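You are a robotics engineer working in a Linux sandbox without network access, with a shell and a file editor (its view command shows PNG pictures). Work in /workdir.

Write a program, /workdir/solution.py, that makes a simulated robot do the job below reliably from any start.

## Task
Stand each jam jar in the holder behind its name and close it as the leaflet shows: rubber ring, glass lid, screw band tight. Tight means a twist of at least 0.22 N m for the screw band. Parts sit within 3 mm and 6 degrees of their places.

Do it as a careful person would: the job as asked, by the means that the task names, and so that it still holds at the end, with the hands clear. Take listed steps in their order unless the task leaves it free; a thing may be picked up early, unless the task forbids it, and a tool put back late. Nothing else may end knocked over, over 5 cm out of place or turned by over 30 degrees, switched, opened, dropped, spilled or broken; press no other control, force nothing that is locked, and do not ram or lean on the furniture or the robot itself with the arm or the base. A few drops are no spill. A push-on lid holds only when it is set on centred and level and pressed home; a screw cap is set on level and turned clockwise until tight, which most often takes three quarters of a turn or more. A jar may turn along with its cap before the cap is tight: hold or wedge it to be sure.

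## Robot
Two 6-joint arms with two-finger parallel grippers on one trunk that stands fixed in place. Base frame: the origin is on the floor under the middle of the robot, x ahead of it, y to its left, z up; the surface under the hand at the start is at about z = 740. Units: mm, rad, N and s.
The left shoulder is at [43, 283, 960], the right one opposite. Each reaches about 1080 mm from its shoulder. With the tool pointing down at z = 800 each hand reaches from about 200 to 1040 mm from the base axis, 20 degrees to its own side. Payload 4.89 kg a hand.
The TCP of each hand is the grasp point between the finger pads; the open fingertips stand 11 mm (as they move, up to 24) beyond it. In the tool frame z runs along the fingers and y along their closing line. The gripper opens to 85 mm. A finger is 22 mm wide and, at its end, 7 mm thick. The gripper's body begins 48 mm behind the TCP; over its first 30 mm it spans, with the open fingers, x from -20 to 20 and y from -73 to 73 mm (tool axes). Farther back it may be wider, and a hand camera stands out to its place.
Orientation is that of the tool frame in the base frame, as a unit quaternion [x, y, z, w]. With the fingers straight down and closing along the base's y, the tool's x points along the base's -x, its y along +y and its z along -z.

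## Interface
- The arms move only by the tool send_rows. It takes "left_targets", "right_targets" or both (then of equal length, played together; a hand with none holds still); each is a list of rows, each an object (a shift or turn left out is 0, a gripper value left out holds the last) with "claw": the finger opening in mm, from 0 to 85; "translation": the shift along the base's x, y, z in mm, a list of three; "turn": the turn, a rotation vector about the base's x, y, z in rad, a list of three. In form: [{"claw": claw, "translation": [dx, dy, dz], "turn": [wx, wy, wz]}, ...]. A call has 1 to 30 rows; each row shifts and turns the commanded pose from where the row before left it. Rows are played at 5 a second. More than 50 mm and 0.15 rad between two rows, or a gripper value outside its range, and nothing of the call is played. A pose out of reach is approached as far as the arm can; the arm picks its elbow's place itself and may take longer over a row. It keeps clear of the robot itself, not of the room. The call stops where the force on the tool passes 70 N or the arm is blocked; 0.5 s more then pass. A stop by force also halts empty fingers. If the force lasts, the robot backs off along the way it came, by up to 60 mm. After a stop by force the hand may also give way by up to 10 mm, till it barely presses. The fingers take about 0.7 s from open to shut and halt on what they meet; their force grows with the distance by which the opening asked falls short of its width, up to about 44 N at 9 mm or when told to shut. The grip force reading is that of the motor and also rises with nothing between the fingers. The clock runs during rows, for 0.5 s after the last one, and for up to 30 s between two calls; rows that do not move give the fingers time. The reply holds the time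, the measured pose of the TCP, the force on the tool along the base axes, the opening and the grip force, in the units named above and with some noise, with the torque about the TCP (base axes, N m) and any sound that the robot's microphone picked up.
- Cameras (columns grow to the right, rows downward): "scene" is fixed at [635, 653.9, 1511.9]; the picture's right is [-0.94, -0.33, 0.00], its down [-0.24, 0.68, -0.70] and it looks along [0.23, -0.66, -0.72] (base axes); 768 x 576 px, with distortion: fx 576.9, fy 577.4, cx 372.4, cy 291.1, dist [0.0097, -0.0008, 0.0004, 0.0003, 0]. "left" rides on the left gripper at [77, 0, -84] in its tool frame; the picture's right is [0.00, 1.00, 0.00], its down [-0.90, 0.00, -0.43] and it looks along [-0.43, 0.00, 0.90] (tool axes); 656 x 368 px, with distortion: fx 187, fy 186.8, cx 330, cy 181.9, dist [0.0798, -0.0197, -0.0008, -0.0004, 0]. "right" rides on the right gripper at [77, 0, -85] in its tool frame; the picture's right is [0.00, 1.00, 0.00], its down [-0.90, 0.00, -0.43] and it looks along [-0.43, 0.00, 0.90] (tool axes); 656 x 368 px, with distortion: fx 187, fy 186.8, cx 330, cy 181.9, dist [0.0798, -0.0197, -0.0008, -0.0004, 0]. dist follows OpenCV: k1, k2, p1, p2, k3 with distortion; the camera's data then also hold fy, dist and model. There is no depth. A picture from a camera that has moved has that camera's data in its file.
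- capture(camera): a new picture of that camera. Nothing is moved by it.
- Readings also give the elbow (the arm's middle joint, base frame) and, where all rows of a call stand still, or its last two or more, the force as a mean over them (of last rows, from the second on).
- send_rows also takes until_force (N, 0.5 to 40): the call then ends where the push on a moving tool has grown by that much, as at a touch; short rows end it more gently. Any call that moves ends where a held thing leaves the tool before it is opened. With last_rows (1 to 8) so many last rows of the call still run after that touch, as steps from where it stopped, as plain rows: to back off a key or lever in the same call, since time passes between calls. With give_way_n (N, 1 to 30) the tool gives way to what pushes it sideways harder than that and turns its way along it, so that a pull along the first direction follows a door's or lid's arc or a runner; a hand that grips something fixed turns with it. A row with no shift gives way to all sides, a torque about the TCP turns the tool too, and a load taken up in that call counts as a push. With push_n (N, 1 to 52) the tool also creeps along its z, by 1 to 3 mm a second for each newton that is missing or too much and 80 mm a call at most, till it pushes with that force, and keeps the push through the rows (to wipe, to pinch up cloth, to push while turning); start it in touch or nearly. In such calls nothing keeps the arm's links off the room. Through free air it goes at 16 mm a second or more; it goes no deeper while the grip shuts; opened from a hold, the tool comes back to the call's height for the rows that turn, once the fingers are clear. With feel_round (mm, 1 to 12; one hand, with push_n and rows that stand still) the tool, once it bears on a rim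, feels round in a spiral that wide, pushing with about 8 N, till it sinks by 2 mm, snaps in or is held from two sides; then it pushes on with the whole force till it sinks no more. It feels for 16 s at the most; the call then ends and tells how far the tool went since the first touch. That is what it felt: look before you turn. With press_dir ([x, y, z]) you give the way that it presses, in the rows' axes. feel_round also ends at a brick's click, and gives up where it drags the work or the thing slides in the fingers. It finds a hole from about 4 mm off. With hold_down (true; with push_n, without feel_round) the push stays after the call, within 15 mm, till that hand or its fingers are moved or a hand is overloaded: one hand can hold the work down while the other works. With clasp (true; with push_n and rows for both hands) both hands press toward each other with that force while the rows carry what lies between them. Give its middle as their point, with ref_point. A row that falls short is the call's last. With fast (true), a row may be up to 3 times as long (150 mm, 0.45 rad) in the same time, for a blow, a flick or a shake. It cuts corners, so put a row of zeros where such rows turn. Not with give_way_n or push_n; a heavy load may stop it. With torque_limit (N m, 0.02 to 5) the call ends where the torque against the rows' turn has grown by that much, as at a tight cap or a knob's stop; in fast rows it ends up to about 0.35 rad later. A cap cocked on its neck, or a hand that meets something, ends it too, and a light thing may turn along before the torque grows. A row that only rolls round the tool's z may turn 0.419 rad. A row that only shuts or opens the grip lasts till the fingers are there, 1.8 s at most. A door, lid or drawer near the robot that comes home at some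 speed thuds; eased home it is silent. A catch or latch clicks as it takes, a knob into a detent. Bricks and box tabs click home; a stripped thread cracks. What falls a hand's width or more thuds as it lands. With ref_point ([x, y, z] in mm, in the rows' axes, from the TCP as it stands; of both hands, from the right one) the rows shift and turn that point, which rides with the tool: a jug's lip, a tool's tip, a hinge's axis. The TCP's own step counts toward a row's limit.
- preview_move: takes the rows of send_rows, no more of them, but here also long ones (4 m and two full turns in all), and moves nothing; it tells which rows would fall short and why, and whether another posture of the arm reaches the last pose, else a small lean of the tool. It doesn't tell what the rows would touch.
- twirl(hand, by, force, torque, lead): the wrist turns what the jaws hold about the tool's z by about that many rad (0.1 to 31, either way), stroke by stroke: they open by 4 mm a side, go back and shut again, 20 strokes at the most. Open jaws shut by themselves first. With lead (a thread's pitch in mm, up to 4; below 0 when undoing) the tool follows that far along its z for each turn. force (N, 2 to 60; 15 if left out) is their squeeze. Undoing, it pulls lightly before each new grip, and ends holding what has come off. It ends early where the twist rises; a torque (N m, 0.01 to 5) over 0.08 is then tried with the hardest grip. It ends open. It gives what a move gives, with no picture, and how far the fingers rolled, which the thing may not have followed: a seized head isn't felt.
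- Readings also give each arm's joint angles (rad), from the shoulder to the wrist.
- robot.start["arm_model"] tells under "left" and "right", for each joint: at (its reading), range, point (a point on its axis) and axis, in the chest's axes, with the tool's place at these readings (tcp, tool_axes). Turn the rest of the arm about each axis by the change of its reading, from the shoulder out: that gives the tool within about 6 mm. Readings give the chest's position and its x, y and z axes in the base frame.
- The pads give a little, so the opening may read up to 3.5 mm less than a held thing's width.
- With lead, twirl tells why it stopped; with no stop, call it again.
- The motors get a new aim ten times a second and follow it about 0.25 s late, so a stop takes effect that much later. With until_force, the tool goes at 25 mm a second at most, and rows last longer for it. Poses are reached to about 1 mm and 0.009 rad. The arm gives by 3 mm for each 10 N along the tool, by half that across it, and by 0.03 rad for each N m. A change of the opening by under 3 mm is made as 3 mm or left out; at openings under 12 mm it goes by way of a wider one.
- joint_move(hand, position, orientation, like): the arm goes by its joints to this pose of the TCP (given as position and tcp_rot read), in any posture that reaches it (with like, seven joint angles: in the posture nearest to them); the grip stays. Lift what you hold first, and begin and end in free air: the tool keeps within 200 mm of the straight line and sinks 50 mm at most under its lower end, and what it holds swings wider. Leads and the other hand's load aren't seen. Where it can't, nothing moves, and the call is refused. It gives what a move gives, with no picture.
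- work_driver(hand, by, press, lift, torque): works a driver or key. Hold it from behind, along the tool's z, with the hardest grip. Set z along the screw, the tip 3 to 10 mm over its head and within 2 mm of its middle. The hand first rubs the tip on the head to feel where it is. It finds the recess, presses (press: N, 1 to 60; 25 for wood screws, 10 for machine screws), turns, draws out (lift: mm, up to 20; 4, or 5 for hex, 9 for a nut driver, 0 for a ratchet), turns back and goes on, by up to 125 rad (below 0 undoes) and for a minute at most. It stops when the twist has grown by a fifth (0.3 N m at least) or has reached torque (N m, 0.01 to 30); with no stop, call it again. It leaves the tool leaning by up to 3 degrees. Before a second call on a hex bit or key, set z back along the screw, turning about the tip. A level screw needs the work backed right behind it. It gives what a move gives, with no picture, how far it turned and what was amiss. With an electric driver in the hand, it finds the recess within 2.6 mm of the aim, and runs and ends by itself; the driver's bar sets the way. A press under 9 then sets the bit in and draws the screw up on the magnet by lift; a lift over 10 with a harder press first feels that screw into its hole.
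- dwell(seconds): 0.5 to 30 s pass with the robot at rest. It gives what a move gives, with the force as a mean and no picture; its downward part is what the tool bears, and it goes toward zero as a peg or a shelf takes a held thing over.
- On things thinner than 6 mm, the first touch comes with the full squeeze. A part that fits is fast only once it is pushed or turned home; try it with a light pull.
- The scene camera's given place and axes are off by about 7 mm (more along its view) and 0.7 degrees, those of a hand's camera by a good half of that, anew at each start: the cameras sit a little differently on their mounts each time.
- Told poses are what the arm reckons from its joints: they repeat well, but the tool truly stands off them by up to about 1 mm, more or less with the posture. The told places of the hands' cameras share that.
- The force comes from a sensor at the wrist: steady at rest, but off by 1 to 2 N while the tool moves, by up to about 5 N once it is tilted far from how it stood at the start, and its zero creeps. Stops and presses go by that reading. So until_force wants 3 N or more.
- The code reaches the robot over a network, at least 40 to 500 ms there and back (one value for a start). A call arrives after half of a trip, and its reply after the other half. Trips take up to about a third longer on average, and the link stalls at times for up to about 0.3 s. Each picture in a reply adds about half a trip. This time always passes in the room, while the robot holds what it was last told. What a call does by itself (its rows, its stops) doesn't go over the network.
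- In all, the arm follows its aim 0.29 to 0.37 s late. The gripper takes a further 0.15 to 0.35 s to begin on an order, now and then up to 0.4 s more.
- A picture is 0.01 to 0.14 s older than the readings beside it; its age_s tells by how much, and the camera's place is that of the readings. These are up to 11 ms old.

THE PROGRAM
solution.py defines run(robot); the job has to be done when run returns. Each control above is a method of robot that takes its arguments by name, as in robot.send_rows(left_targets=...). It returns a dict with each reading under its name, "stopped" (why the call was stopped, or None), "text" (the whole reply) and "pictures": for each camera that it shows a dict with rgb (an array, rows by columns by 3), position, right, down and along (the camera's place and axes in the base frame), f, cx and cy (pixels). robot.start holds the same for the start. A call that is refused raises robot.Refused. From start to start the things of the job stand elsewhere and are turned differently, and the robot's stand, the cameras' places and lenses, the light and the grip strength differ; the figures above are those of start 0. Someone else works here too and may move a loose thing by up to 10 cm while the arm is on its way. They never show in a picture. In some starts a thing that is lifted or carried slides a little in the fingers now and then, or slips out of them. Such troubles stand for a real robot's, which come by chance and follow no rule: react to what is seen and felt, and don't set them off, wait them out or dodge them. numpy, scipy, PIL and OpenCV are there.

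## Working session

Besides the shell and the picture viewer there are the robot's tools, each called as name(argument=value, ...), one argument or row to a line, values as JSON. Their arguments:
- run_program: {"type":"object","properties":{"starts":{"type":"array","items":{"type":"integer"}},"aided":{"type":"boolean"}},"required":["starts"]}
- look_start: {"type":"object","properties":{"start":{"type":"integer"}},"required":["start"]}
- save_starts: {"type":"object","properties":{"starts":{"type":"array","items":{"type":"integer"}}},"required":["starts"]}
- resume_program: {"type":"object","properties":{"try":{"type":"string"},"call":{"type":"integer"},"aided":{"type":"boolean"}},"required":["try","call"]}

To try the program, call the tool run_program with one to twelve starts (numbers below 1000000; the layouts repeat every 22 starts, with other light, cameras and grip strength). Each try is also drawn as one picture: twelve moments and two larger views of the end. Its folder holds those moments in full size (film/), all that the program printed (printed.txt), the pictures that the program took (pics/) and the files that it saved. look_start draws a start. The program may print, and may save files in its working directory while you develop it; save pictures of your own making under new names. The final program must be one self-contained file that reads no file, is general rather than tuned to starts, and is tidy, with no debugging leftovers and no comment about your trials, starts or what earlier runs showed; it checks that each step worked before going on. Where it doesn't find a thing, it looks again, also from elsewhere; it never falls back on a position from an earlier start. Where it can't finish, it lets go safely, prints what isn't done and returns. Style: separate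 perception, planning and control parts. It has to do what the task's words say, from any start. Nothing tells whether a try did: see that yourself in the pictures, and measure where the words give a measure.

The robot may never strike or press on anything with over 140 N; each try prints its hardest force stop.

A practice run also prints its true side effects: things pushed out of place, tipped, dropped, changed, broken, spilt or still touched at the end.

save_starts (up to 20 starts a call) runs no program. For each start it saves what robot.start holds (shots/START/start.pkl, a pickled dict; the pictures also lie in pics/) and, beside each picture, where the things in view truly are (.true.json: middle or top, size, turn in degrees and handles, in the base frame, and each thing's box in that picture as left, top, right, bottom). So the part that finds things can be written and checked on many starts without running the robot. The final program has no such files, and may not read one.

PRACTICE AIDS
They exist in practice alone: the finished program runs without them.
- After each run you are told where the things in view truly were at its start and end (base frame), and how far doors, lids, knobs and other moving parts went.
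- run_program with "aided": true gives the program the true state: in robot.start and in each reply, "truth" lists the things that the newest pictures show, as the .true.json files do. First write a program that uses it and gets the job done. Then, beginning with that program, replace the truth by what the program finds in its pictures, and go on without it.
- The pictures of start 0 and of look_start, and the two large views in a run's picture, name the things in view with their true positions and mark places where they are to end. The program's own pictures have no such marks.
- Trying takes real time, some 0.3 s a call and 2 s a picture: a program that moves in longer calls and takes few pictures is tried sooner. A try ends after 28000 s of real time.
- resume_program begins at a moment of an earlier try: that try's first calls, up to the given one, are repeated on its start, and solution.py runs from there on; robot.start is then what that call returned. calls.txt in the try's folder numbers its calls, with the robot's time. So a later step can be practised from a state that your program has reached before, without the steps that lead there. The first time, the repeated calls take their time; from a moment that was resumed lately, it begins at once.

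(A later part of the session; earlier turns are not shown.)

run_program(
  starts=[410,411,412,413,414,415,416,417,418,419,420,421],
)

```text
start 410: the program ran to its end; ended at 1205 s after 642 calls; force stops 0; side effects: none; picture: runs/044_start410/film.png
truly, at the start (base frame, mm): marble jar holder middle [930.0, 7.0, 755.0], turned -93.0 degrees; strawberry jam jar middle [904.0, 223.0, 783.0], turned -5.0 degrees; apricot jam jar middle [917.0, 143.0, 783.0], turned 157.0 degrees; plum jam jar middle [893.0, 418.0, 783.0], turned -122.0 degrees; gooseberry jam jar middle [912.0, 322.0, 783.0], turned -84.0 degrees; rubber ring middle [822.0, 392.0, 762.0], turned -84.0 degrees; rubber ring middle [830.0, 313.0, 762.0], turned -84.0 degrees; rubber ring middle [839.0, 233.0, 762.0], turned -84.0 degrees; rubber ring middle [848.0, 154.0, 762.0], turned -84.0 degrees; glass lid middle [821.0, -178.0, 753.0], turned -80.0 degrees; glass lid middle [834.0, -257.0, 753.0], turned -80.0 degrees; glass lid middle [848.0, -335.0, 753.0], turned -80.0 degrees; glass lid middle [861.0, -414.0, 753.0], turned -80.0 degrees; screw band middle [902.0, -164.0, 762.0], turned -170.0 degrees; screw band middle [915.0, -243.0, 762.0], turned -170.0 degrees; screw band middle [929.0, -322.0, 762.0], turned -170.0 degrees
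truly, at the end (base frame, mm): marble jar holder middle [925.0, 5.0, 755.0], turned -94.0 degrees; strawberry jam jar middle [977.0, 42.0, 783.0], turned 86.0 degrees; apricot jam jar middle [971.0, -40.0, 783.0], turned -94.0 degrees; plum jam jar middle [897.0, 47.0, 783.0], turned -93.0 degrees; gooseberry jam jar middle [891.0, -34.0, 783.0], turned -94.0 degrees; glass lid middle [971.0, -40.0, 817.0], turned -86.0 degrees; glass lid middle [898.0, 47.0, 817.0], turned -83.0 degrees; glass lid middle [891.0, -34.0, 817.0], turned -85.0 degrees; glass lid middle [977.0, 41.0, 817.0], turned -85.0 degrees; screw band middle [977.0, 42.0, 815.0], turned 114.0 degrees; screw band middle [891.0, -34.0, 815.0], turned 115.0 degrees; screw band middle [897.0, 47.0, 815.0], turned 112.0 degrees; screw band middle [971.0, -40.0, 815.0], turned 113.0 degrees; jam jar board middle [882.0, 278.0, 751.0], turned -84.0 degrees; jam lid board middle [889.0, -288.0, 746.0], turned -80.0 degrees
All four jars stand closed in their pockets.

start 411: the program ran to its end; ended at 1158 s after 658 calls; force stops 0; side effects: none; picture: runs/044_start411/film.png
truly, at the start (base frame, mm): marble jar holder middle [871.0, -5.0, 755.0], turned -92.0 degrees; strawberry jam jar middle [917.0, 233.0, 783.0], turned -95.0 degrees; apricot jam jar middle [911.0, 153.0, 783.0], turned -95.0 degrees; plum jam jar middle [943.0, 384.0, 783.0], turned -148.0 degrees; gooseberry jam jar middle [923.0, 313.0, 783.0], turned -95.0 degrees; rubber ring middle [848.0, 399.0, 762.0], turned -95.0 degrees; rubber ring middle [842.0, 319.0, 762.0], turned -95.0 degrees; rubber ring middle [835.0, 239.0, 762.0], turned -95.0 degrees; rubber ring middle [829.0, 160.0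, 762.0], turned -95.0 degrees; glass lid middle [831.0, -148.0, 753.0], turned -91.0 degrees; glass lid middle [830.0, -228.0, 753.0], turned -91.0 degrees; glass lid middle [828.0, -308.0, 753.0], turned -91.0 degrees; glass lid middle [827.0, -388.0, 753.0], turned -91.0 degrees; screw band middle [913.0, -149.0, 762.0], turned 179.0 degrees; screw band middle [912.0, -229.0, 762.0], turned 179.0 degrees; screw band middle [910.0, -309.0, 762.0], turned 179.0 degrees
truly, at the end (base frame, mm): marble jar holder middle [869.0, -3.0, 755.0], turned -91.0 degrees; strawberry jam jar middle [919.0, 37.0, 783.0], turned -90.0 degrees; apricot jam jar middle [917.0, -46.0, 783.0], turned -91.0 degrees; plum jam jar middle [839.0, 39.0, 783.0], turned -89.0 degrees; gooseberry jam jar middle [837.0, -43.0, 783.0], turned -90.0 degrees; glass lid middle [917.0, -46.0, 817.0], turned -92.0 degrees; glass lid middle [839.0, 39.0, 817.0], turned -90.0 degrees; glass lid middle [837.0, -43.0, 817.0], turned -98.0 degrees; glass lid middle [919.0, 36.0, 817.0], turned -93.0 degrees; screw band middle [839.0, 39.0, 815.0], turned 111.0 degrees; screw band middle [837.0, -43.0, 815.0], turned 112.0 degrees; screw band middle [917.0, -46.0, 815.0], turned 154.0 degrees; screw band middle [919.0, 37.0, 815.0], turned 107.0 degrees; jam lid board middle [877.0, -269.0, 746.0], turned -91.0 degrees; jam jar board middle [886.0, 275.0, 751.0], turned -95.0 degrees
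All four jars stand closed in their pockets.

start 412: the program ran to its end; ended at 1244 s after 640 calls; force stops 0; side effects: none; picture: runs/044_start412/film.png
truly, at the start (base frame, mm): marble jar holder middle [915.0, -10.0, 755.0], turned -85.0 degrees; strawberry jam jar middle [907.0, 231.0, 783.0], turned -90.0 degrees; apricot jam jar middle [908.0, 151.0, 783.0], turned -90.0 degrees; plum jam jar middle [906.0, 391.0, 783.0], turned -90.0 degrees; gooseberry jam jar middle [907.0, 311.0, 783.0], turned -90.0 degrees; rubber ring middle [824.0, 391.0, 762.0], turned -90.0 degrees; rubber ring middle [825.0, 311.0, 762.0], turned -90.0 degrees; rubber ring middle [825.0, 231.0, 762.0], turned -90.0 degrees; rubber ring middle [826.0, 151.0, 762.0], turned -90.0 degrees; glass lid middle [819.0, -171.0, 753.0], turned -85.0 degrees; glass lid middle [826.0, -251.0, 753.0], turned -85.0 degrees; glass lid middle [833.0, -331.0, 753.0], turned -85.0 degrees; glass lid middle [840.0, -410.0, 753.0], turned -85.0 degrees; screw band middle [901.0, -156.0, 762.0], turned 180.0 degrees; screw band middle [907.0, -244.0, 762.0], turned -175.0 degrees; screw band middle [915.0, -323.0, 762.0], turned -175.0 degrees
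truly, at the end (base frame, mm): marble jar holder middle [905.0, 0.0, 755.0], turned -84.0 degrees; strawberry jam jar middle [950.0, 46.0, 783.0], turned -84.0 degrees; apricot jam jar middle [959.0, -36.0, 783.0], turned -84.0 degrees; plum jam jar middle [871.0, 37.0, 783.0], turned -83.0 degrees; gooseberry jam jar middle [880.0, -44.0, 783.0], turned -83.0 degrees; glass lid middle [959.0, -36.0, 817.0], turned -79.0 degrees; glass lid middle [871.0, 37.0, 817.0], turned -75.0 degrees; glass lid middle [880.0, -45.0, 817.0], turned -78.0 degrees; glass lid middle [950.0, 46.0, 817.0], turned -80.0 degrees; screw band middle [959.0, -36.0, 815.0], turned 106.0 degrees; screw band middle [871.0, 37.0, 815.0], turned 115.0 degrees; screw band middle [880.0, -44.0, 815.0], turned 117.0 degrees; screw band middle [950.0, 46.0, 815.0], turned 112.0 degrees; jam jar board middle [873.0, 271.0, 751.0], turned -90.0 degrees; jam lid board middle [877.0, -286.0, 746.0], turned -85.0 degrees
All four jars stand closed in their pockets.

start 413: the program ran to its end; ended at 1128 s after 645 calls; force stops 0; side effects: none; picture: runs/044_start413/film.png
truly, at the start (base frame, mm): marble jar holder middle [911.0, -56.0, 755.0], turned -89.0 degrees; strawberry jam jar middle [924.0, 176.0, 783.0], turned -86.0 degrees; apricot jam jar middle [942.0, 116.0, 783.0], turned -82.0 degrees; plum jam jar middle [913.0, 368.0, 783.0], turned 11.0 degrees; gooseberry jam jar middle [918.0, 274.0, 783.0], turned -82.0 degrees; rubber ring middle [826.0, 341.0, 762.0], turned -82.0 degrees; rubber ring middle [837.0, 262.0, 762.0], turned -82.0 degrees; rubber ring middle [849.0, 183.0, 762.0], turned -82.0 degrees; rubber ring middle [860.0, 104.0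, 762.0], turned -82.0 degrees; glass lid middle [853.0, -203.0, 753.0], turned -88.0 degrees; glass lid middle [855.0, -283.0, 753.0], turned -88.0 degrees; glass lid middle [858.0, -363.0, 753.0], turned -88.0 degrees; glass lid middle [861.0, -443.0, 753.0], turned -88.0 degrees; screw band middle [935.0, -201.0, 762.0], turned -178.0 degrees; screw band middle [937.0, -281.0, 762.0], turned -178.0 degrees; screw band middle [940.0, -360.0, 762.0], turned -178.0 degrees
truly, at the end (base frame, mm): marble jar holder middle [910.0, -45.0, 755.0], turned -88.0 degrees; strawberry jam jar middle [958.0, -2.0, 783.0], turned 94.0 degrees; apricot jam jar middle [960.0, -85.0, 783.0], turned -88.0 degrees; plum jam jar middle [877.0, -5.0, 783.0], turned 92.0 degrees; gooseberry jam jar middle [881.0, -87.0, 783.0], turned -89.0 degrees; glass lid middle [958.0, -2.0, 817.0], turned -85.0 degrees; glass lid middle [877.0, -5.0, 817.0], turned -85.0 degrees; glass lid middle [881.0, -87.0, 817.0], turned -86.0 degrees; glass lid middle [961.0, -84.0, 817.0], turned -86.0 degrees; screw band middle [877.0, -5.0, 815.0], turned 109.0 degrees; screw band middle [881.0, -87.0, 815.0], turned 109.0 degrees; screw band middle [960.0, -85.0, 815.0], turned 114.0 degrees; screw band middle [958.0, -2.0, 815.0], turned 115.0 degrees; jam lid board middle [905.0, -322.0, 746.0], turned -88.0 degrees; jam jar board middle [890.0, 230.0, 751.0], turned -82.0 degrees
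All four jars stand closed in their pockets.

start 414: the program ran to its end; ended at 1132 s after 658 calls; force stops 0; side effects: none; picture: runs/044_start414/film.png
truly, at the start (base frame, mm): marble jar holder middle [941.0, -20.0, 755.0], turned -86.0 degrees; strawberry jam jar middle [917.0, 239.0, 783.0], turned -85.0 degrees; apricot jam jar middle [925.0, 159.0, 783.0], turned -85.0 degrees; plum jam jar middle [888.0, 406.0, 783.0], turned -30.0 degrees; gooseberry jam jar middle [910.0, 318.0, 783.0], turned -85.0 degrees; rubber ring middle [821.0, 390.0, 762.0], turned -85.0 degrees; rubber ring middle [828.0, 310.0, 762.0], turned -85.0 degrees; rubber ring middle [836.0, 231.0, 762.0], turned -85.0 degrees; rubber ring middle [843.0, 151.0, 762.0], turned -85.0 degrees; glass lid middle [857.0, -165.0, 753.0], turned -90.0 degrees; glass lid middle [857.0, -245.0, 753.0], turned -90.0 degrees; glass lid middle [857.0, -325.0, 753.0], turned -90.0 degrees; glass lid middle [857.0, -405.0, 753.0], turned -90.0 degrees; screw band middle [939.0, -165.0, 762.0], turned 180.0 degrees; screw band middle [939.0, -245.0, 762.0], turned 180.0 degrees; screw band middle [939.0, -325.0, 762.0], turned 180.0 degrees
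truly, at the end (base frame, mm): marble jar holder middle [933.0, -15.0, 755.0], turned -86.0 degrees; strawberry jam jar middle [979.0, 30.0, 783.0], turned -86.0 degrees; apricot jam jar middle [986.0, -52.0, 783.0], turned -86.0 degrees; plum jam jar middle [900.0, 23.0, 783.0], turned 95.0 degrees; gooseberry jam jar middle [906.0, -59.0, 783.0], turned -87.0 degrees; glass lid middle [986.0, -52.0, 817.0], turned -86.0 degrees; glass lid middle [900.0, 23.0, 817.0], turned -87.0 degrees; glass lid middle [907.0, -59.0, 817.0], turned -87.0 degrees; glass lid middle [980.0, 30.0, 817.0], turned -89.0 degrees; screw band middle [986.0, -52.0, 815.0], turned 110.0 degrees; screw band middle [900.0, 23.0, 815.0], turned 108.0 degrees; screw band middle [906.0, -59.0, 815.0], turned 108.0 degrees; screw band middle [979.0, 30.0, 815.0], turned 107.0 degrees; jam jar board middle [880.0, 275.0, 751.0], turned -85.0 degrees; jam lid board middle [905.0, -285.0, 746.0], turned -90.0 degrees
Setback: the fingers missed the holder's pockets.
Setback: the right camera's pictures of the holder do not agree.
All four jars stand closed in their pockets.

start 415: the program ran to its end; ended at 1092 s after 632 calls; force stops 0; side effects: none; picture: runs/044_start415/film.png
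truly, at the start (base frame, mm): marble jar holder middle [890.0, -90.0, 755.0], turned -94.0 degrees; strawberry jam jar middle [937.0, 143.0, 783.0], turned -91.0 degrees; apricot jam jar middle [935.0, 63.0, 783.0], turned -91.0 degrees; plum jam jar middle [941.0, 302.0, 783.0], turned -91.0 degrees; gooseberry jam jar middle [939.0, 222.0, 783.0], turned -91.0 degrees; rubber ring middle [859.0, 304.0, 762.0], turned -91.0 degrees; rubber ring middle [857.0, 225.0, 762.0], turned -91.0 degrees; rubber ring middle [855.0, 145.0, 762.0], turned -91.0 degrees; rubber ring middle [853.0, 65.0, 762.0], turned -91.0 degrees; glass lid middle [840.0, -254.0, 753.0], turned -86.0 degrees; glass lid middle [845.0, -334.0, 753.0], turned -86.0 degrees; glass lid middle [851.0, -414.0, 753.0], turned -86.0 degrees; glass lid middle [856.0, -494.0, 753.0], turned -86.0 degrees; screw band middle [922.0, -249.0, 762.0], turned -176.0 degrees; screw band middle [927.0, -329.0, 762.0], turned -176.0 degrees; screw band middle [933.0, -408.0, 762.0], turned -176.0 degrees
truly, at the end (base frame, mm): marble jar holder middle [881.0, -84.0, 755.0], turned -93.0 degrees; strawberry jam jar middle [933.0, -46.0, 783.0], turned -92.0 degrees; apricot jam jar middle [928.0, -128.0, 783.0], turned -93.0 degrees; plum jam jar middle [853.0, -41.0, 783.0], turned -93.0 degrees; gooseberry jam jar middle [848.0, -123.0, 783.0], turned -94.0 degrees; glass lid middle [933.0, -46.0, 817.0], turned -88.0 degrees; glass lid middle [848.0, -123.0, 817.0], turned -91.0 degrees; glass lid middle [853.0, -41.0, 817.0], turned -93.0 degrees; glass lid middle [927.0, -128.0, 817.0], turned -90.0 degrees; screw band middle [853.0, -41.0, 815.0], turned 111.0 degrees; screw band middle [848.0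, -123.0, 815.0], turned 109.0 degrees; screw band middle [928.0, -128.0, 815.0], turned 111.0 degrees; screw band middle [933.0, -46.0, 815.0], turned -136.0 degrees; jam lid board middle [896.0, -371.0, 746.0], turned -86.0 degrees
All four jars stand closed in their pockets.

start 416: the program ran to its end; ended at 1371 s after 679 calls; force stops 0; side effects: none; picture: runs/044_start416/film.png
truly, at the start (base frame, mm): marble jar holder middle [874.0, 78.0, 755.0], turned -92.0 degrees; strawberry jam jar middle [916.0, 315.0, 783.0], turned -98.0 degrees; apricot jam jar middle [905.0, 236.0, 783.0], turned -98.0 degrees; plum jam jar middle [931.0, 493.0, 783.0], turned -114.0 degrees; gooseberry jam jar middle [927.0, 395.0, 783.0], turned -98.0 degrees; rubber ring middle [857.0, 485.0, 762.0], turned -98.0 degrees; rubber ring middle [846.0, 406.0, 762.0], turned -98.0 degrees; rubber ring middle [835.0, 327.0, 762.0], turned -98.0 degrees; rubber ring middle [824.0, 247.0, 762.0], turned -98.0 degrees; glass lid middle [857.0, -65.0, 753.0], turned -90.0 degrees; glass lid middle [857.0, -145.0, 753.0], turned -90.0 degrees; glass lid middle [857.0, -225.0, 753.0], turned -90.0 degrees; glass lid middle [857.0, -305.0, 753.0], turned -90.0 degrees; screw band middle [939.0, -65.0, 762.0], turned 180.0 degrees; screw band middle [939.0, -145.0, 762.0], turned 180.0 degrees; screw band middle [939.0, -225.0, 762.0], turned 180.0 degrees
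truly, at the end (base frame, mm): marble jar holder middle [870.0, 65.0, 755.0], turned -93.0 degrees; strawberry jam jar middle [921.0, 103.0, 783.0], turned -92.0 degrees; apricot jam jar middle [917.0, 21.0, 783.0], turned -93.0 degrees; plum jam jar middle [842.0, 107.0, 783.0], turned -91.0 degrees; gooseberry jam jar middle [838.0, 26.0, 783.0], turned -95.0 degrees; glass lid middle [921.0, 103.0, 817.0], turned -93.0 degrees; glass lid middle [842.0, 108.0, 817.0], turned -92.0 degrees; glass lid middle [917.0, 21.0, 817.0], turned -88.0 degrees; glass lid middle [838.0, 26.0, 817.0], turned -95.0 degrees; screw band middle [921.0, 103.0, 815.0], turned 88.0 degrees; screw band middle [917.0, 21.0, 815.0], turned 105.0 degrees; screw band middle [838.0, 26.0, 815.0], turned 114.0 degrees; screw band middle [842.0, 107.0, 815.0], turned 114.0 degrees; jam jar board middle [888.0, 360.0, 751.0], turned -98.0 degrees; teal t-shirt middle [956.0, -479.0, 774.0], its own corners (two of the hem, then the upper outer ends) [[956.0, -548.0, 742.0], [957.0, -492.0, 741.0], [1050.0, -451.0, 741.0], [875.0, -538.0, 745.0]], the middle of its top edge [962.0, -388.0, 741.0], 21% lying open
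All four jars stand closed in their pockets.

start 417: the program ran to its end; ended at 1146 s after 666 calls; force stops 0; side effects: none; picture: runs/044_start417/film.png
truly, at the start (base frame, mm): marble jar holder middle [876.0, 26.0, 755.0], turned -93.0 degrees; strawberry jam jar middle [939.0, 285.0, 783.0], turned -83.0 degrees; apricot jam jar middle [948.0, 205.0, 783.0], turned -83.0 degrees; plum jam jar middle [921.0, 444.0, 783.0], turned -83.0 degrees; gooseberry jam jar middle [930.0, 364.0, 783.0], turned -83.0 degrees; rubber ring middle [839.0, 434.0, 762.0], turned -83.0 degrees; rubber ring middle [849.0, 355.0, 762.0], turned -83.0 degrees; rubber ring middle [858.0, 275.0, 762.0], turned -83.0 degrees; rubber ring middle [867.0, 196.0, 762.0], turned -83.0 degrees; glass lid middle [857.0, -115.0, 753.0], turned -90.0 degrees; glass lid middle [857.0, -195.0, 753.0], turned -90.0 degrees; glass lid middle [857.0, -275.0, 753.0], turned -90.0 degrees; glass lid middle [857.0, -355.0, 753.0], turned -90.0 degrees; screw band middle [939.0, -115.0, 762.0], turned 180.0 degrees; screw band middle [939.0, -195.0, 762.0], turned 180.0 degrees; screw band middle [939.0, -275.0, 762.0], turned 180.0 degrees
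truly, at the end (base frame, mm): marble jar holder middle [873.0, 22.0, 755.0], turned -93.0 degrees; strawberry jam jar middle [924.0, 60.0, 783.0], turned -93.0 degrees; apricot jam jar middle [920.0, -22.0, 783.0], turned -94.0 degrees; plum jam jar middle [845.0, 65.0, 783.0], turned -91.0 degrees; gooseberry jam jar middle [840.0, -16.0, 783.0], turned -95.0 degrees; glass lid middle [846.0, 65.0, 817.0], turned -86.0 degrees; glass lid middle [920.0, -22.0, 817.0], turned -95.0 degrees; glass lid middle [925.0, 60.0, 817.0], turned -94.0 degrees; glass lid middle [840.0, -16.0, 817.0], turned -94.0 degrees; screw band middle [924.0, 60.0, 815.0], turned 103.0 degrees; screw band middle [920.0, -22.0, 815.0], turned 108.0 degrees; screw band middle [840.0, -16.0, 815.0], turned 106.0 degrees; screw band middle [845.0, 65.0, 815.0], turned -85.0 degrees; jam jar board middle [901.0, 320.0, 751.0], turned -83.0 degrees; jam lid board middle [905.0, -235.0, 746.0], turned -90.0 degrees
All four jars stand closed in their pockets.

start 418: the program ran to its end; ended at 1153 s after 658 calls; force stops 0; side effects: none; picture: runs/044_start418/film.png
truly, at the start (base frame, mm): marble jar holder middle [877.0, -1.0, 755.0], turned -86.0 degrees; strawberry jam jar middle [947.0, 236.0, 783.0], turned -86.0 degrees; apricot jam jar middle [950.0, 137.0, 783.0], turned -19.0 degrees; plum jam jar middle [936.0, 396.0, 783.0], turned -86.0 degrees; gooseberry jam jar middle [942.0, 316.0, 783.0], turned -86.0 degrees; rubber ring middle [854.0, 390.0, 762.0], turned -86.0 degrees; rubber ring middle [860.0, 310.0, 762.0], turned -86.0 degrees; rubber ring middle [866.0, 231.0, 762.0], turned -86.0 degrees; rubber ring middle [871.0, 151.0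, 762.0], turned -86.0 degrees; glass lid middle [849.0, -148.0, 753.0], turned -93.0 degrees; glass lid middle [845.0, -228.0, 753.0], turned -93.0 degrees; glass lid middle [841.0, -308.0, 753.0], turned -93.0 degrees; glass lid middle [838.0, -388.0, 753.0], turned -93.0 degrees; screw band middle [930.0, -152.0, 762.0], turned 177.0 degrees; screw band middle [927.0, -232.0, 762.0], turned 177.0 degrees; screw band middle [923.0, -312.0, 762.0], turned 177.0 degrees
truly, at the end (base frame, mm): marble jar holder middle [874.0, 2.0, 755.0], turned -86.0 degrees; strawberry jam jar middle [920.0, 47.0, 783.0], turned -84.0 degrees; apricot jam jar middle [926.0, -36.0, 783.0], turned 95.0 degrees; plum jam jar middle [841.0, 41.0, 783.0], turned -84.0 degrees; gooseberry jam jar middle [847.0, -41.0, 783.0], turned -84.0 degrees; glass lid middle [921.0, 46.0, 817.0], turned -87.0 degrees; glass lid middle [841.0, 40.0, 817.0], turned -87.0 degrees; glass lid middle [847.0, -42.0, 817.0], turned -87.0 degrees; glass lid middle [926.0, -36.0, 817.0], turned -90.0 degrees; screw band middle [926.0, -36.0, 815.0], turned 105.0 degrees; screw band middle [841.0, 41.0, 815.0], turned 107.0 degrees; screw band middle [847.0, -41.0, 815.0], turned 106.0 degrees; screw band middle [920.0, 47.0, 815.0], turned 107.0 degrees; jam lid board middle [891.0, -270.0, 746.0], turned -93.0 degrees; jam jar board middle [911.0, 274.0, 751.0], turned -86.0 degrees
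All four jars stand closed in their pockets.

start 419: the program ran to its end; ended at 1158 s after 690 calls; force stops 0; side effects: none; picture: runs/044_start419/film.png
truly, at the start (base frame, mm): marble jar holder middle [906.0, 11.0, 755.0], turned -89.0 degrees; strawberry jam jar middle [935.0, 239.0, 783.0], turned -86.0 degrees; apricot jam jar middle [942.0, 159.0, 783.0], turned -86.0 degrees; plum jam jar middle [923.0, 398.0, 783.0], turned -86.0 degrees; gooseberry jam jar middle [929.0, 318.0, 783.0], turned -86.0 degrees; rubber ring middle [841.0, 392.0, 762.0], turned -86.0 degrees; rubber ring middle [848.0, 312.0, 762.0], turned -86.0 degrees; rubber ring middle [854.0, 232.0, 762.0], turned -86.0 degrees; rubber ring middle [860.0, 153.0, 762.0], turned -86.0 degrees; glass lid middle [795.0, -175.0, 753.0], turned -74.0 degrees; glass lid middle [816.0, -252.0, 753.0], turned -74.0 degrees; glass lid middle [838.0, -329.0, 753.0], turned -74.0 degrees; glass lid middle [860.0, -406.0, 753.0], turned -74.0 degrees; screw band middle [874.0, -153.0, 762.0], turned -164.0 degrees; screw band middle [895.0, -230.0, 762.0], turned -164.0 degrees; screw band middle [917.0, -307.0, 762.0], turned -164.0 degrees
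truly, at the end (base frame, mm): marble jar holder middle [906.0, 6.0, 755.0], turned -89.0 degrees; strawberry jam jar middle [955.0, 48.0, 783.0], turned 91.0 degrees; apricot jam jar middle [956.0, -34.0, 783.0], turned -89.0 degrees; plum jam jar middle [875.0, 47.0, 783.0], turned -89.0 degrees; gooseberry jam jar middle [876.0, -35.0, 783.0], turned -90.0 degrees; glass lid middle [876.0, 47.0, 817.0], turned -72.0 degrees; glass lid middle [956.0, -34.0, 817.0], turned -75.0 degrees; glass lid middle [876.0, -35.0, 817.0], turned -74.0 degrees; glass lid middle [955.0, 48.0, 817.0], turned -74.0 degrees; screw band middle [955.0, 48.0, 815.0], turned 120.0 degrees; screw band middle [956.0, -34.0, 815.0], turned 119.0 degrees; screw band middle [876.0, -35.0, 815.0], turned 120.0 degrees; screw band middle [875.0, 47.0, 815.0], turned 120.0 degrees; jam lid board middle [873.0, -278.0, 746.0], turned -74.0 degrees; jam jar board middle [898.0, 276.0, 751.0], turned -86.0 degrees
Setback: a jar slipped out of the fingers.
Setback: the right hand did not arrive (stopped in row 5 (right hand): the held thing left the tool; the commanded pose is now the measured one).
Setback: the pocket for strawberry now holds jar, rubber ring, glass lid.
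All four jars stand closed in their pockets.

start 420: the program ran to its end; ended at 1062 s after 615 calls; force stops 0; side effects: none; picture: runs/044_start420/film.png
truly, at the start (base frame, mm): marble jar holder middle [924.0, 56.0, 755.0], turned -83.0 degrees; strawberry jam jar middle [937.0, 293.0, 783.0], turned -86.0 degrees; apricot jam jar middle [943.0, 214.0, 783.0], turned -86.0 degrees; plum jam jar middle [925.0, 453.0, 783.0], turned -86.0 degrees; gooseberry jam jar middle [931.0, 373.0, 783.0], turned -86.0 degrees; rubber ring middle [843.0, 447.0, 762.0], turned -86.0 degrees; rubber ring middle [849.0, 367.0, 762.0], turned -86.0 degrees; rubber ring middle [855.0, 287.0, 762.0], turned -86.0 degrees; rubber ring middle [861.0, 208.0, 762.0], turned -86.0 degrees; glass lid middle [822.0, -95.0, 753.0], turned -91.0 degrees; glass lid middle [820.0, -175.0, 753.0], turned -91.0 degrees; glass lid middle [819.0, -255.0, 753.0], turned -91.0 degrees; glass lid middle [818.0, -335.0, 753.0], turned -91.0 degrees; screw band middle [904.0, -96.0, 762.0], turned 179.0 degrees; screw band middle [902.0, -176.0, 762.0], turned 179.0 degrees; screw band middle [901.0, -256.0, 762.0], turned 179.0 degrees
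truly, at the end (base frame, mm): marble jar holder middle [923.0, 63.0, 755.0], turned -82.0 degrees; strawberry jam jar middle [967.0, 110.0, 783.0], turned -81.0 degrees; apricot jam jar middle [977.0, 28.0, 783.0], turned -82.0 degrees; plum jam jar middle [888.0, 100.0, 783.0], turned -80.0 degrees; gooseberry jam jar middle [898.0, 18.0, 783.0], turned -82.0 degrees; glass lid middle [887.0, 100.0, 817.0], turned -83.0 degrees; glass lid middle [978.0, 29.0, 817.0], turned -83.0 degrees; glass lid middle [967.0, 111.0, 817.0], turned -81.0 degrees; glass lid middle [899.0, 18.0, 817.0], turned -81.0 degrees; screw band middle [967.0, 110.0, 815.0], turned 105.0 degrees; screw band middle [888.0, 100.0, 815.0], turned 103.0 degrees; screw band middle [898.0, 18.0, 815.0], turned 105.0 degrees; screw band middle [977.0, 28.0, 815.0], turned 104.0 degrees; jam jar board middle [900.0, 331.0, 751.0], turned -86.0 degrees; jam lid board middle [868.0, -215.0, 746.0], turned -91.0 degrees
Setback: a jar cannot be taken where it was seen.
All four jars stand closed in their pockets.

start 421: the program ran to its end; ended at 1157 s after 650 calls; force stops 0; side effects: none; picture: runs/044_start421/film.png
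truly, at the start (base frame, mm): marble jar holder middle [884.0, -13.0, 755.0], turned -84.0 degrees; strawberry jam jar middle [927.0, 213.0, 783.0], turned -90.0 degrees; apricot jam jar middle [928.0, 133.0, 783.0], turned -90.0 degrees; plum jam jar middle [926.0, 373.0, 783.0], turned -90.0 degrees; gooseberry jam jar middle [927.0, 293.0, 783.0], turned -90.0 degrees; rubber ring middle [844.0, 373.0, 762.0], turned -90.0 degrees; rubber ring middle [845.0, 293.0, 762.0], turned -90.0 degrees; rubber ring middle [845.0, 213.0, 762.0], turned -90.0 degrees; rubber ring middle [846.0, 133.0, 762.0], turned -90.0 degrees; glass lid middle [857.0, -165.0, 753.0], turned -90.0 degrees; glass lid middle [857.0, -245.0, 753.0], turned -90.0 degrees; glass lid middle [857.0, -325.0, 753.0], turned -90.0 degrees; glass lid middle [857.0, -405.0, 753.0], turned -90.0 degrees; screw band middle [939.0, -165.0, 762.0], turned 180.0 degrees; screw band middle [939.0, -245.0, 762.0], turned 180.0 degrees; screw band middle [939.0, -325.0, 762.0], turned 180.0 degrees
truly, at the end (base frame, mm): marble jar holder middle [880.0, -3.0, 755.0], turned -83.0 degrees; strawberry jam jar middle [924.0, 44.0, 783.0], turned -81.0 degrees; apricot jam jar middle [934.0, -38.0, 783.0], turned -83.0 degrees; plum jam jar middle [844.0, 33.0, 783.0], turned -83.0 degrees; gooseberry jam jar middle [855.0, -47.0, 783.0], turned -84.0 degrees; glass lid middle [924.0, 44.0, 817.0], turned -82.0 degrees; glass lid middle [934.0, -38.0, 817.0], turned -83.0 degrees; glass lid middle [845.0, 34.0, 817.0], turned -78.0 degrees; glass lid middle [854.0, -47.0, 817.0], turned -85.0 degrees; screw band middle [934.0, -38.0, 815.0], turned 111.0 degrees; screw band middle [855.0, -47.0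, 815.0], turned 108.0 degrees; screw band middle [844.0, 33.0, 815.0], turned 113.0 degrees; screw band middle [924.0, 44.0, 815.0], turned 110.0 degrees; jam jar board middle [893.0, 253.0, 751.0], turned -90.0 degrees; jam lid board middle [905.0, -285.0, 746.0], turned -90.0 degrees
Setback: the left hand did not arrive (stopped in row 5 (left hand): the held thing left the tool; the commanded pose is now the measured one).
All four jars stand closed in their pockets.
```

View /workdir/runs/044_start419/film.png

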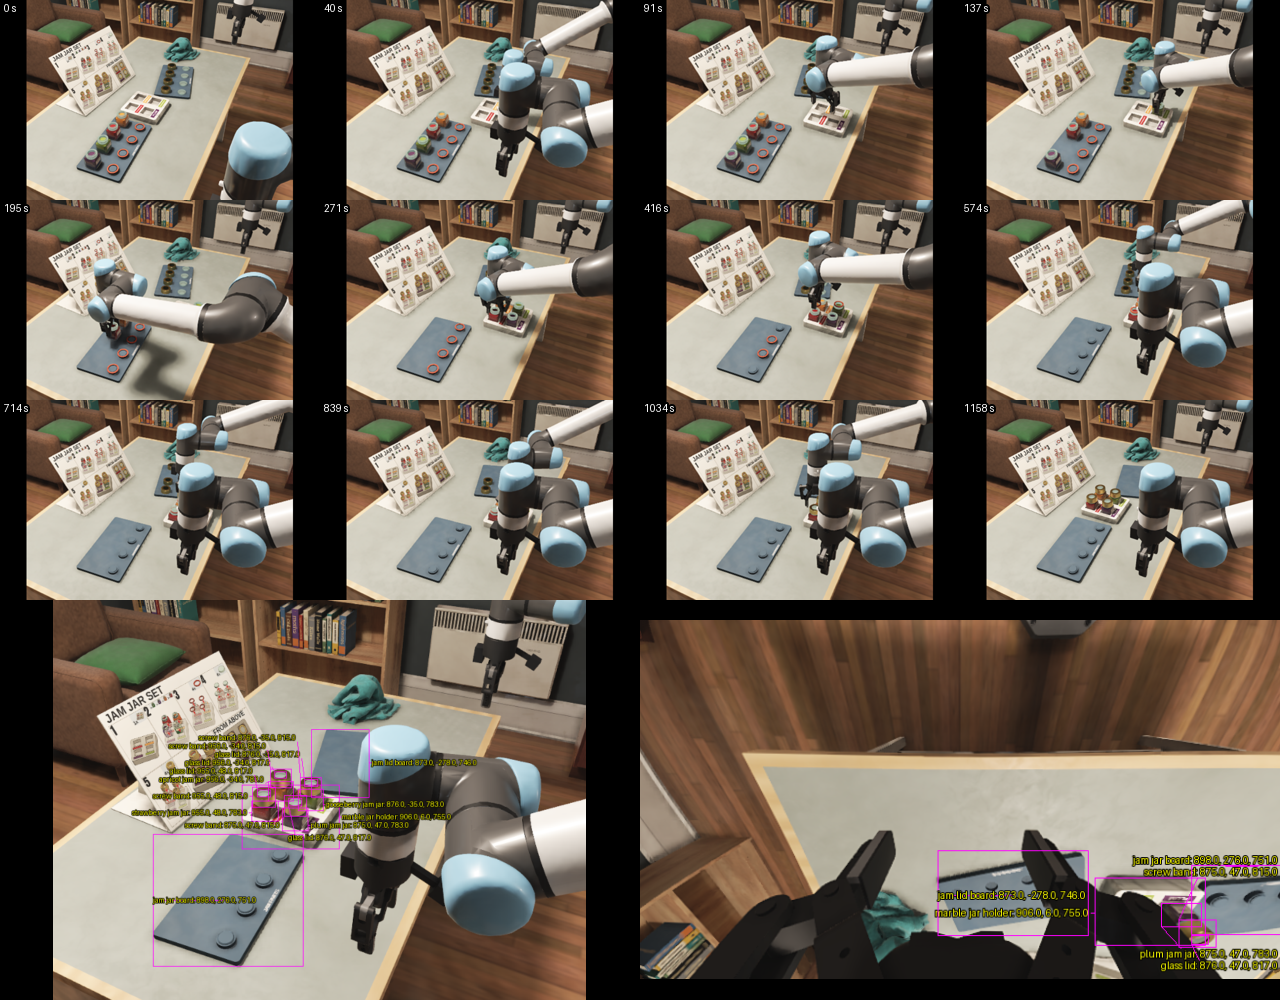

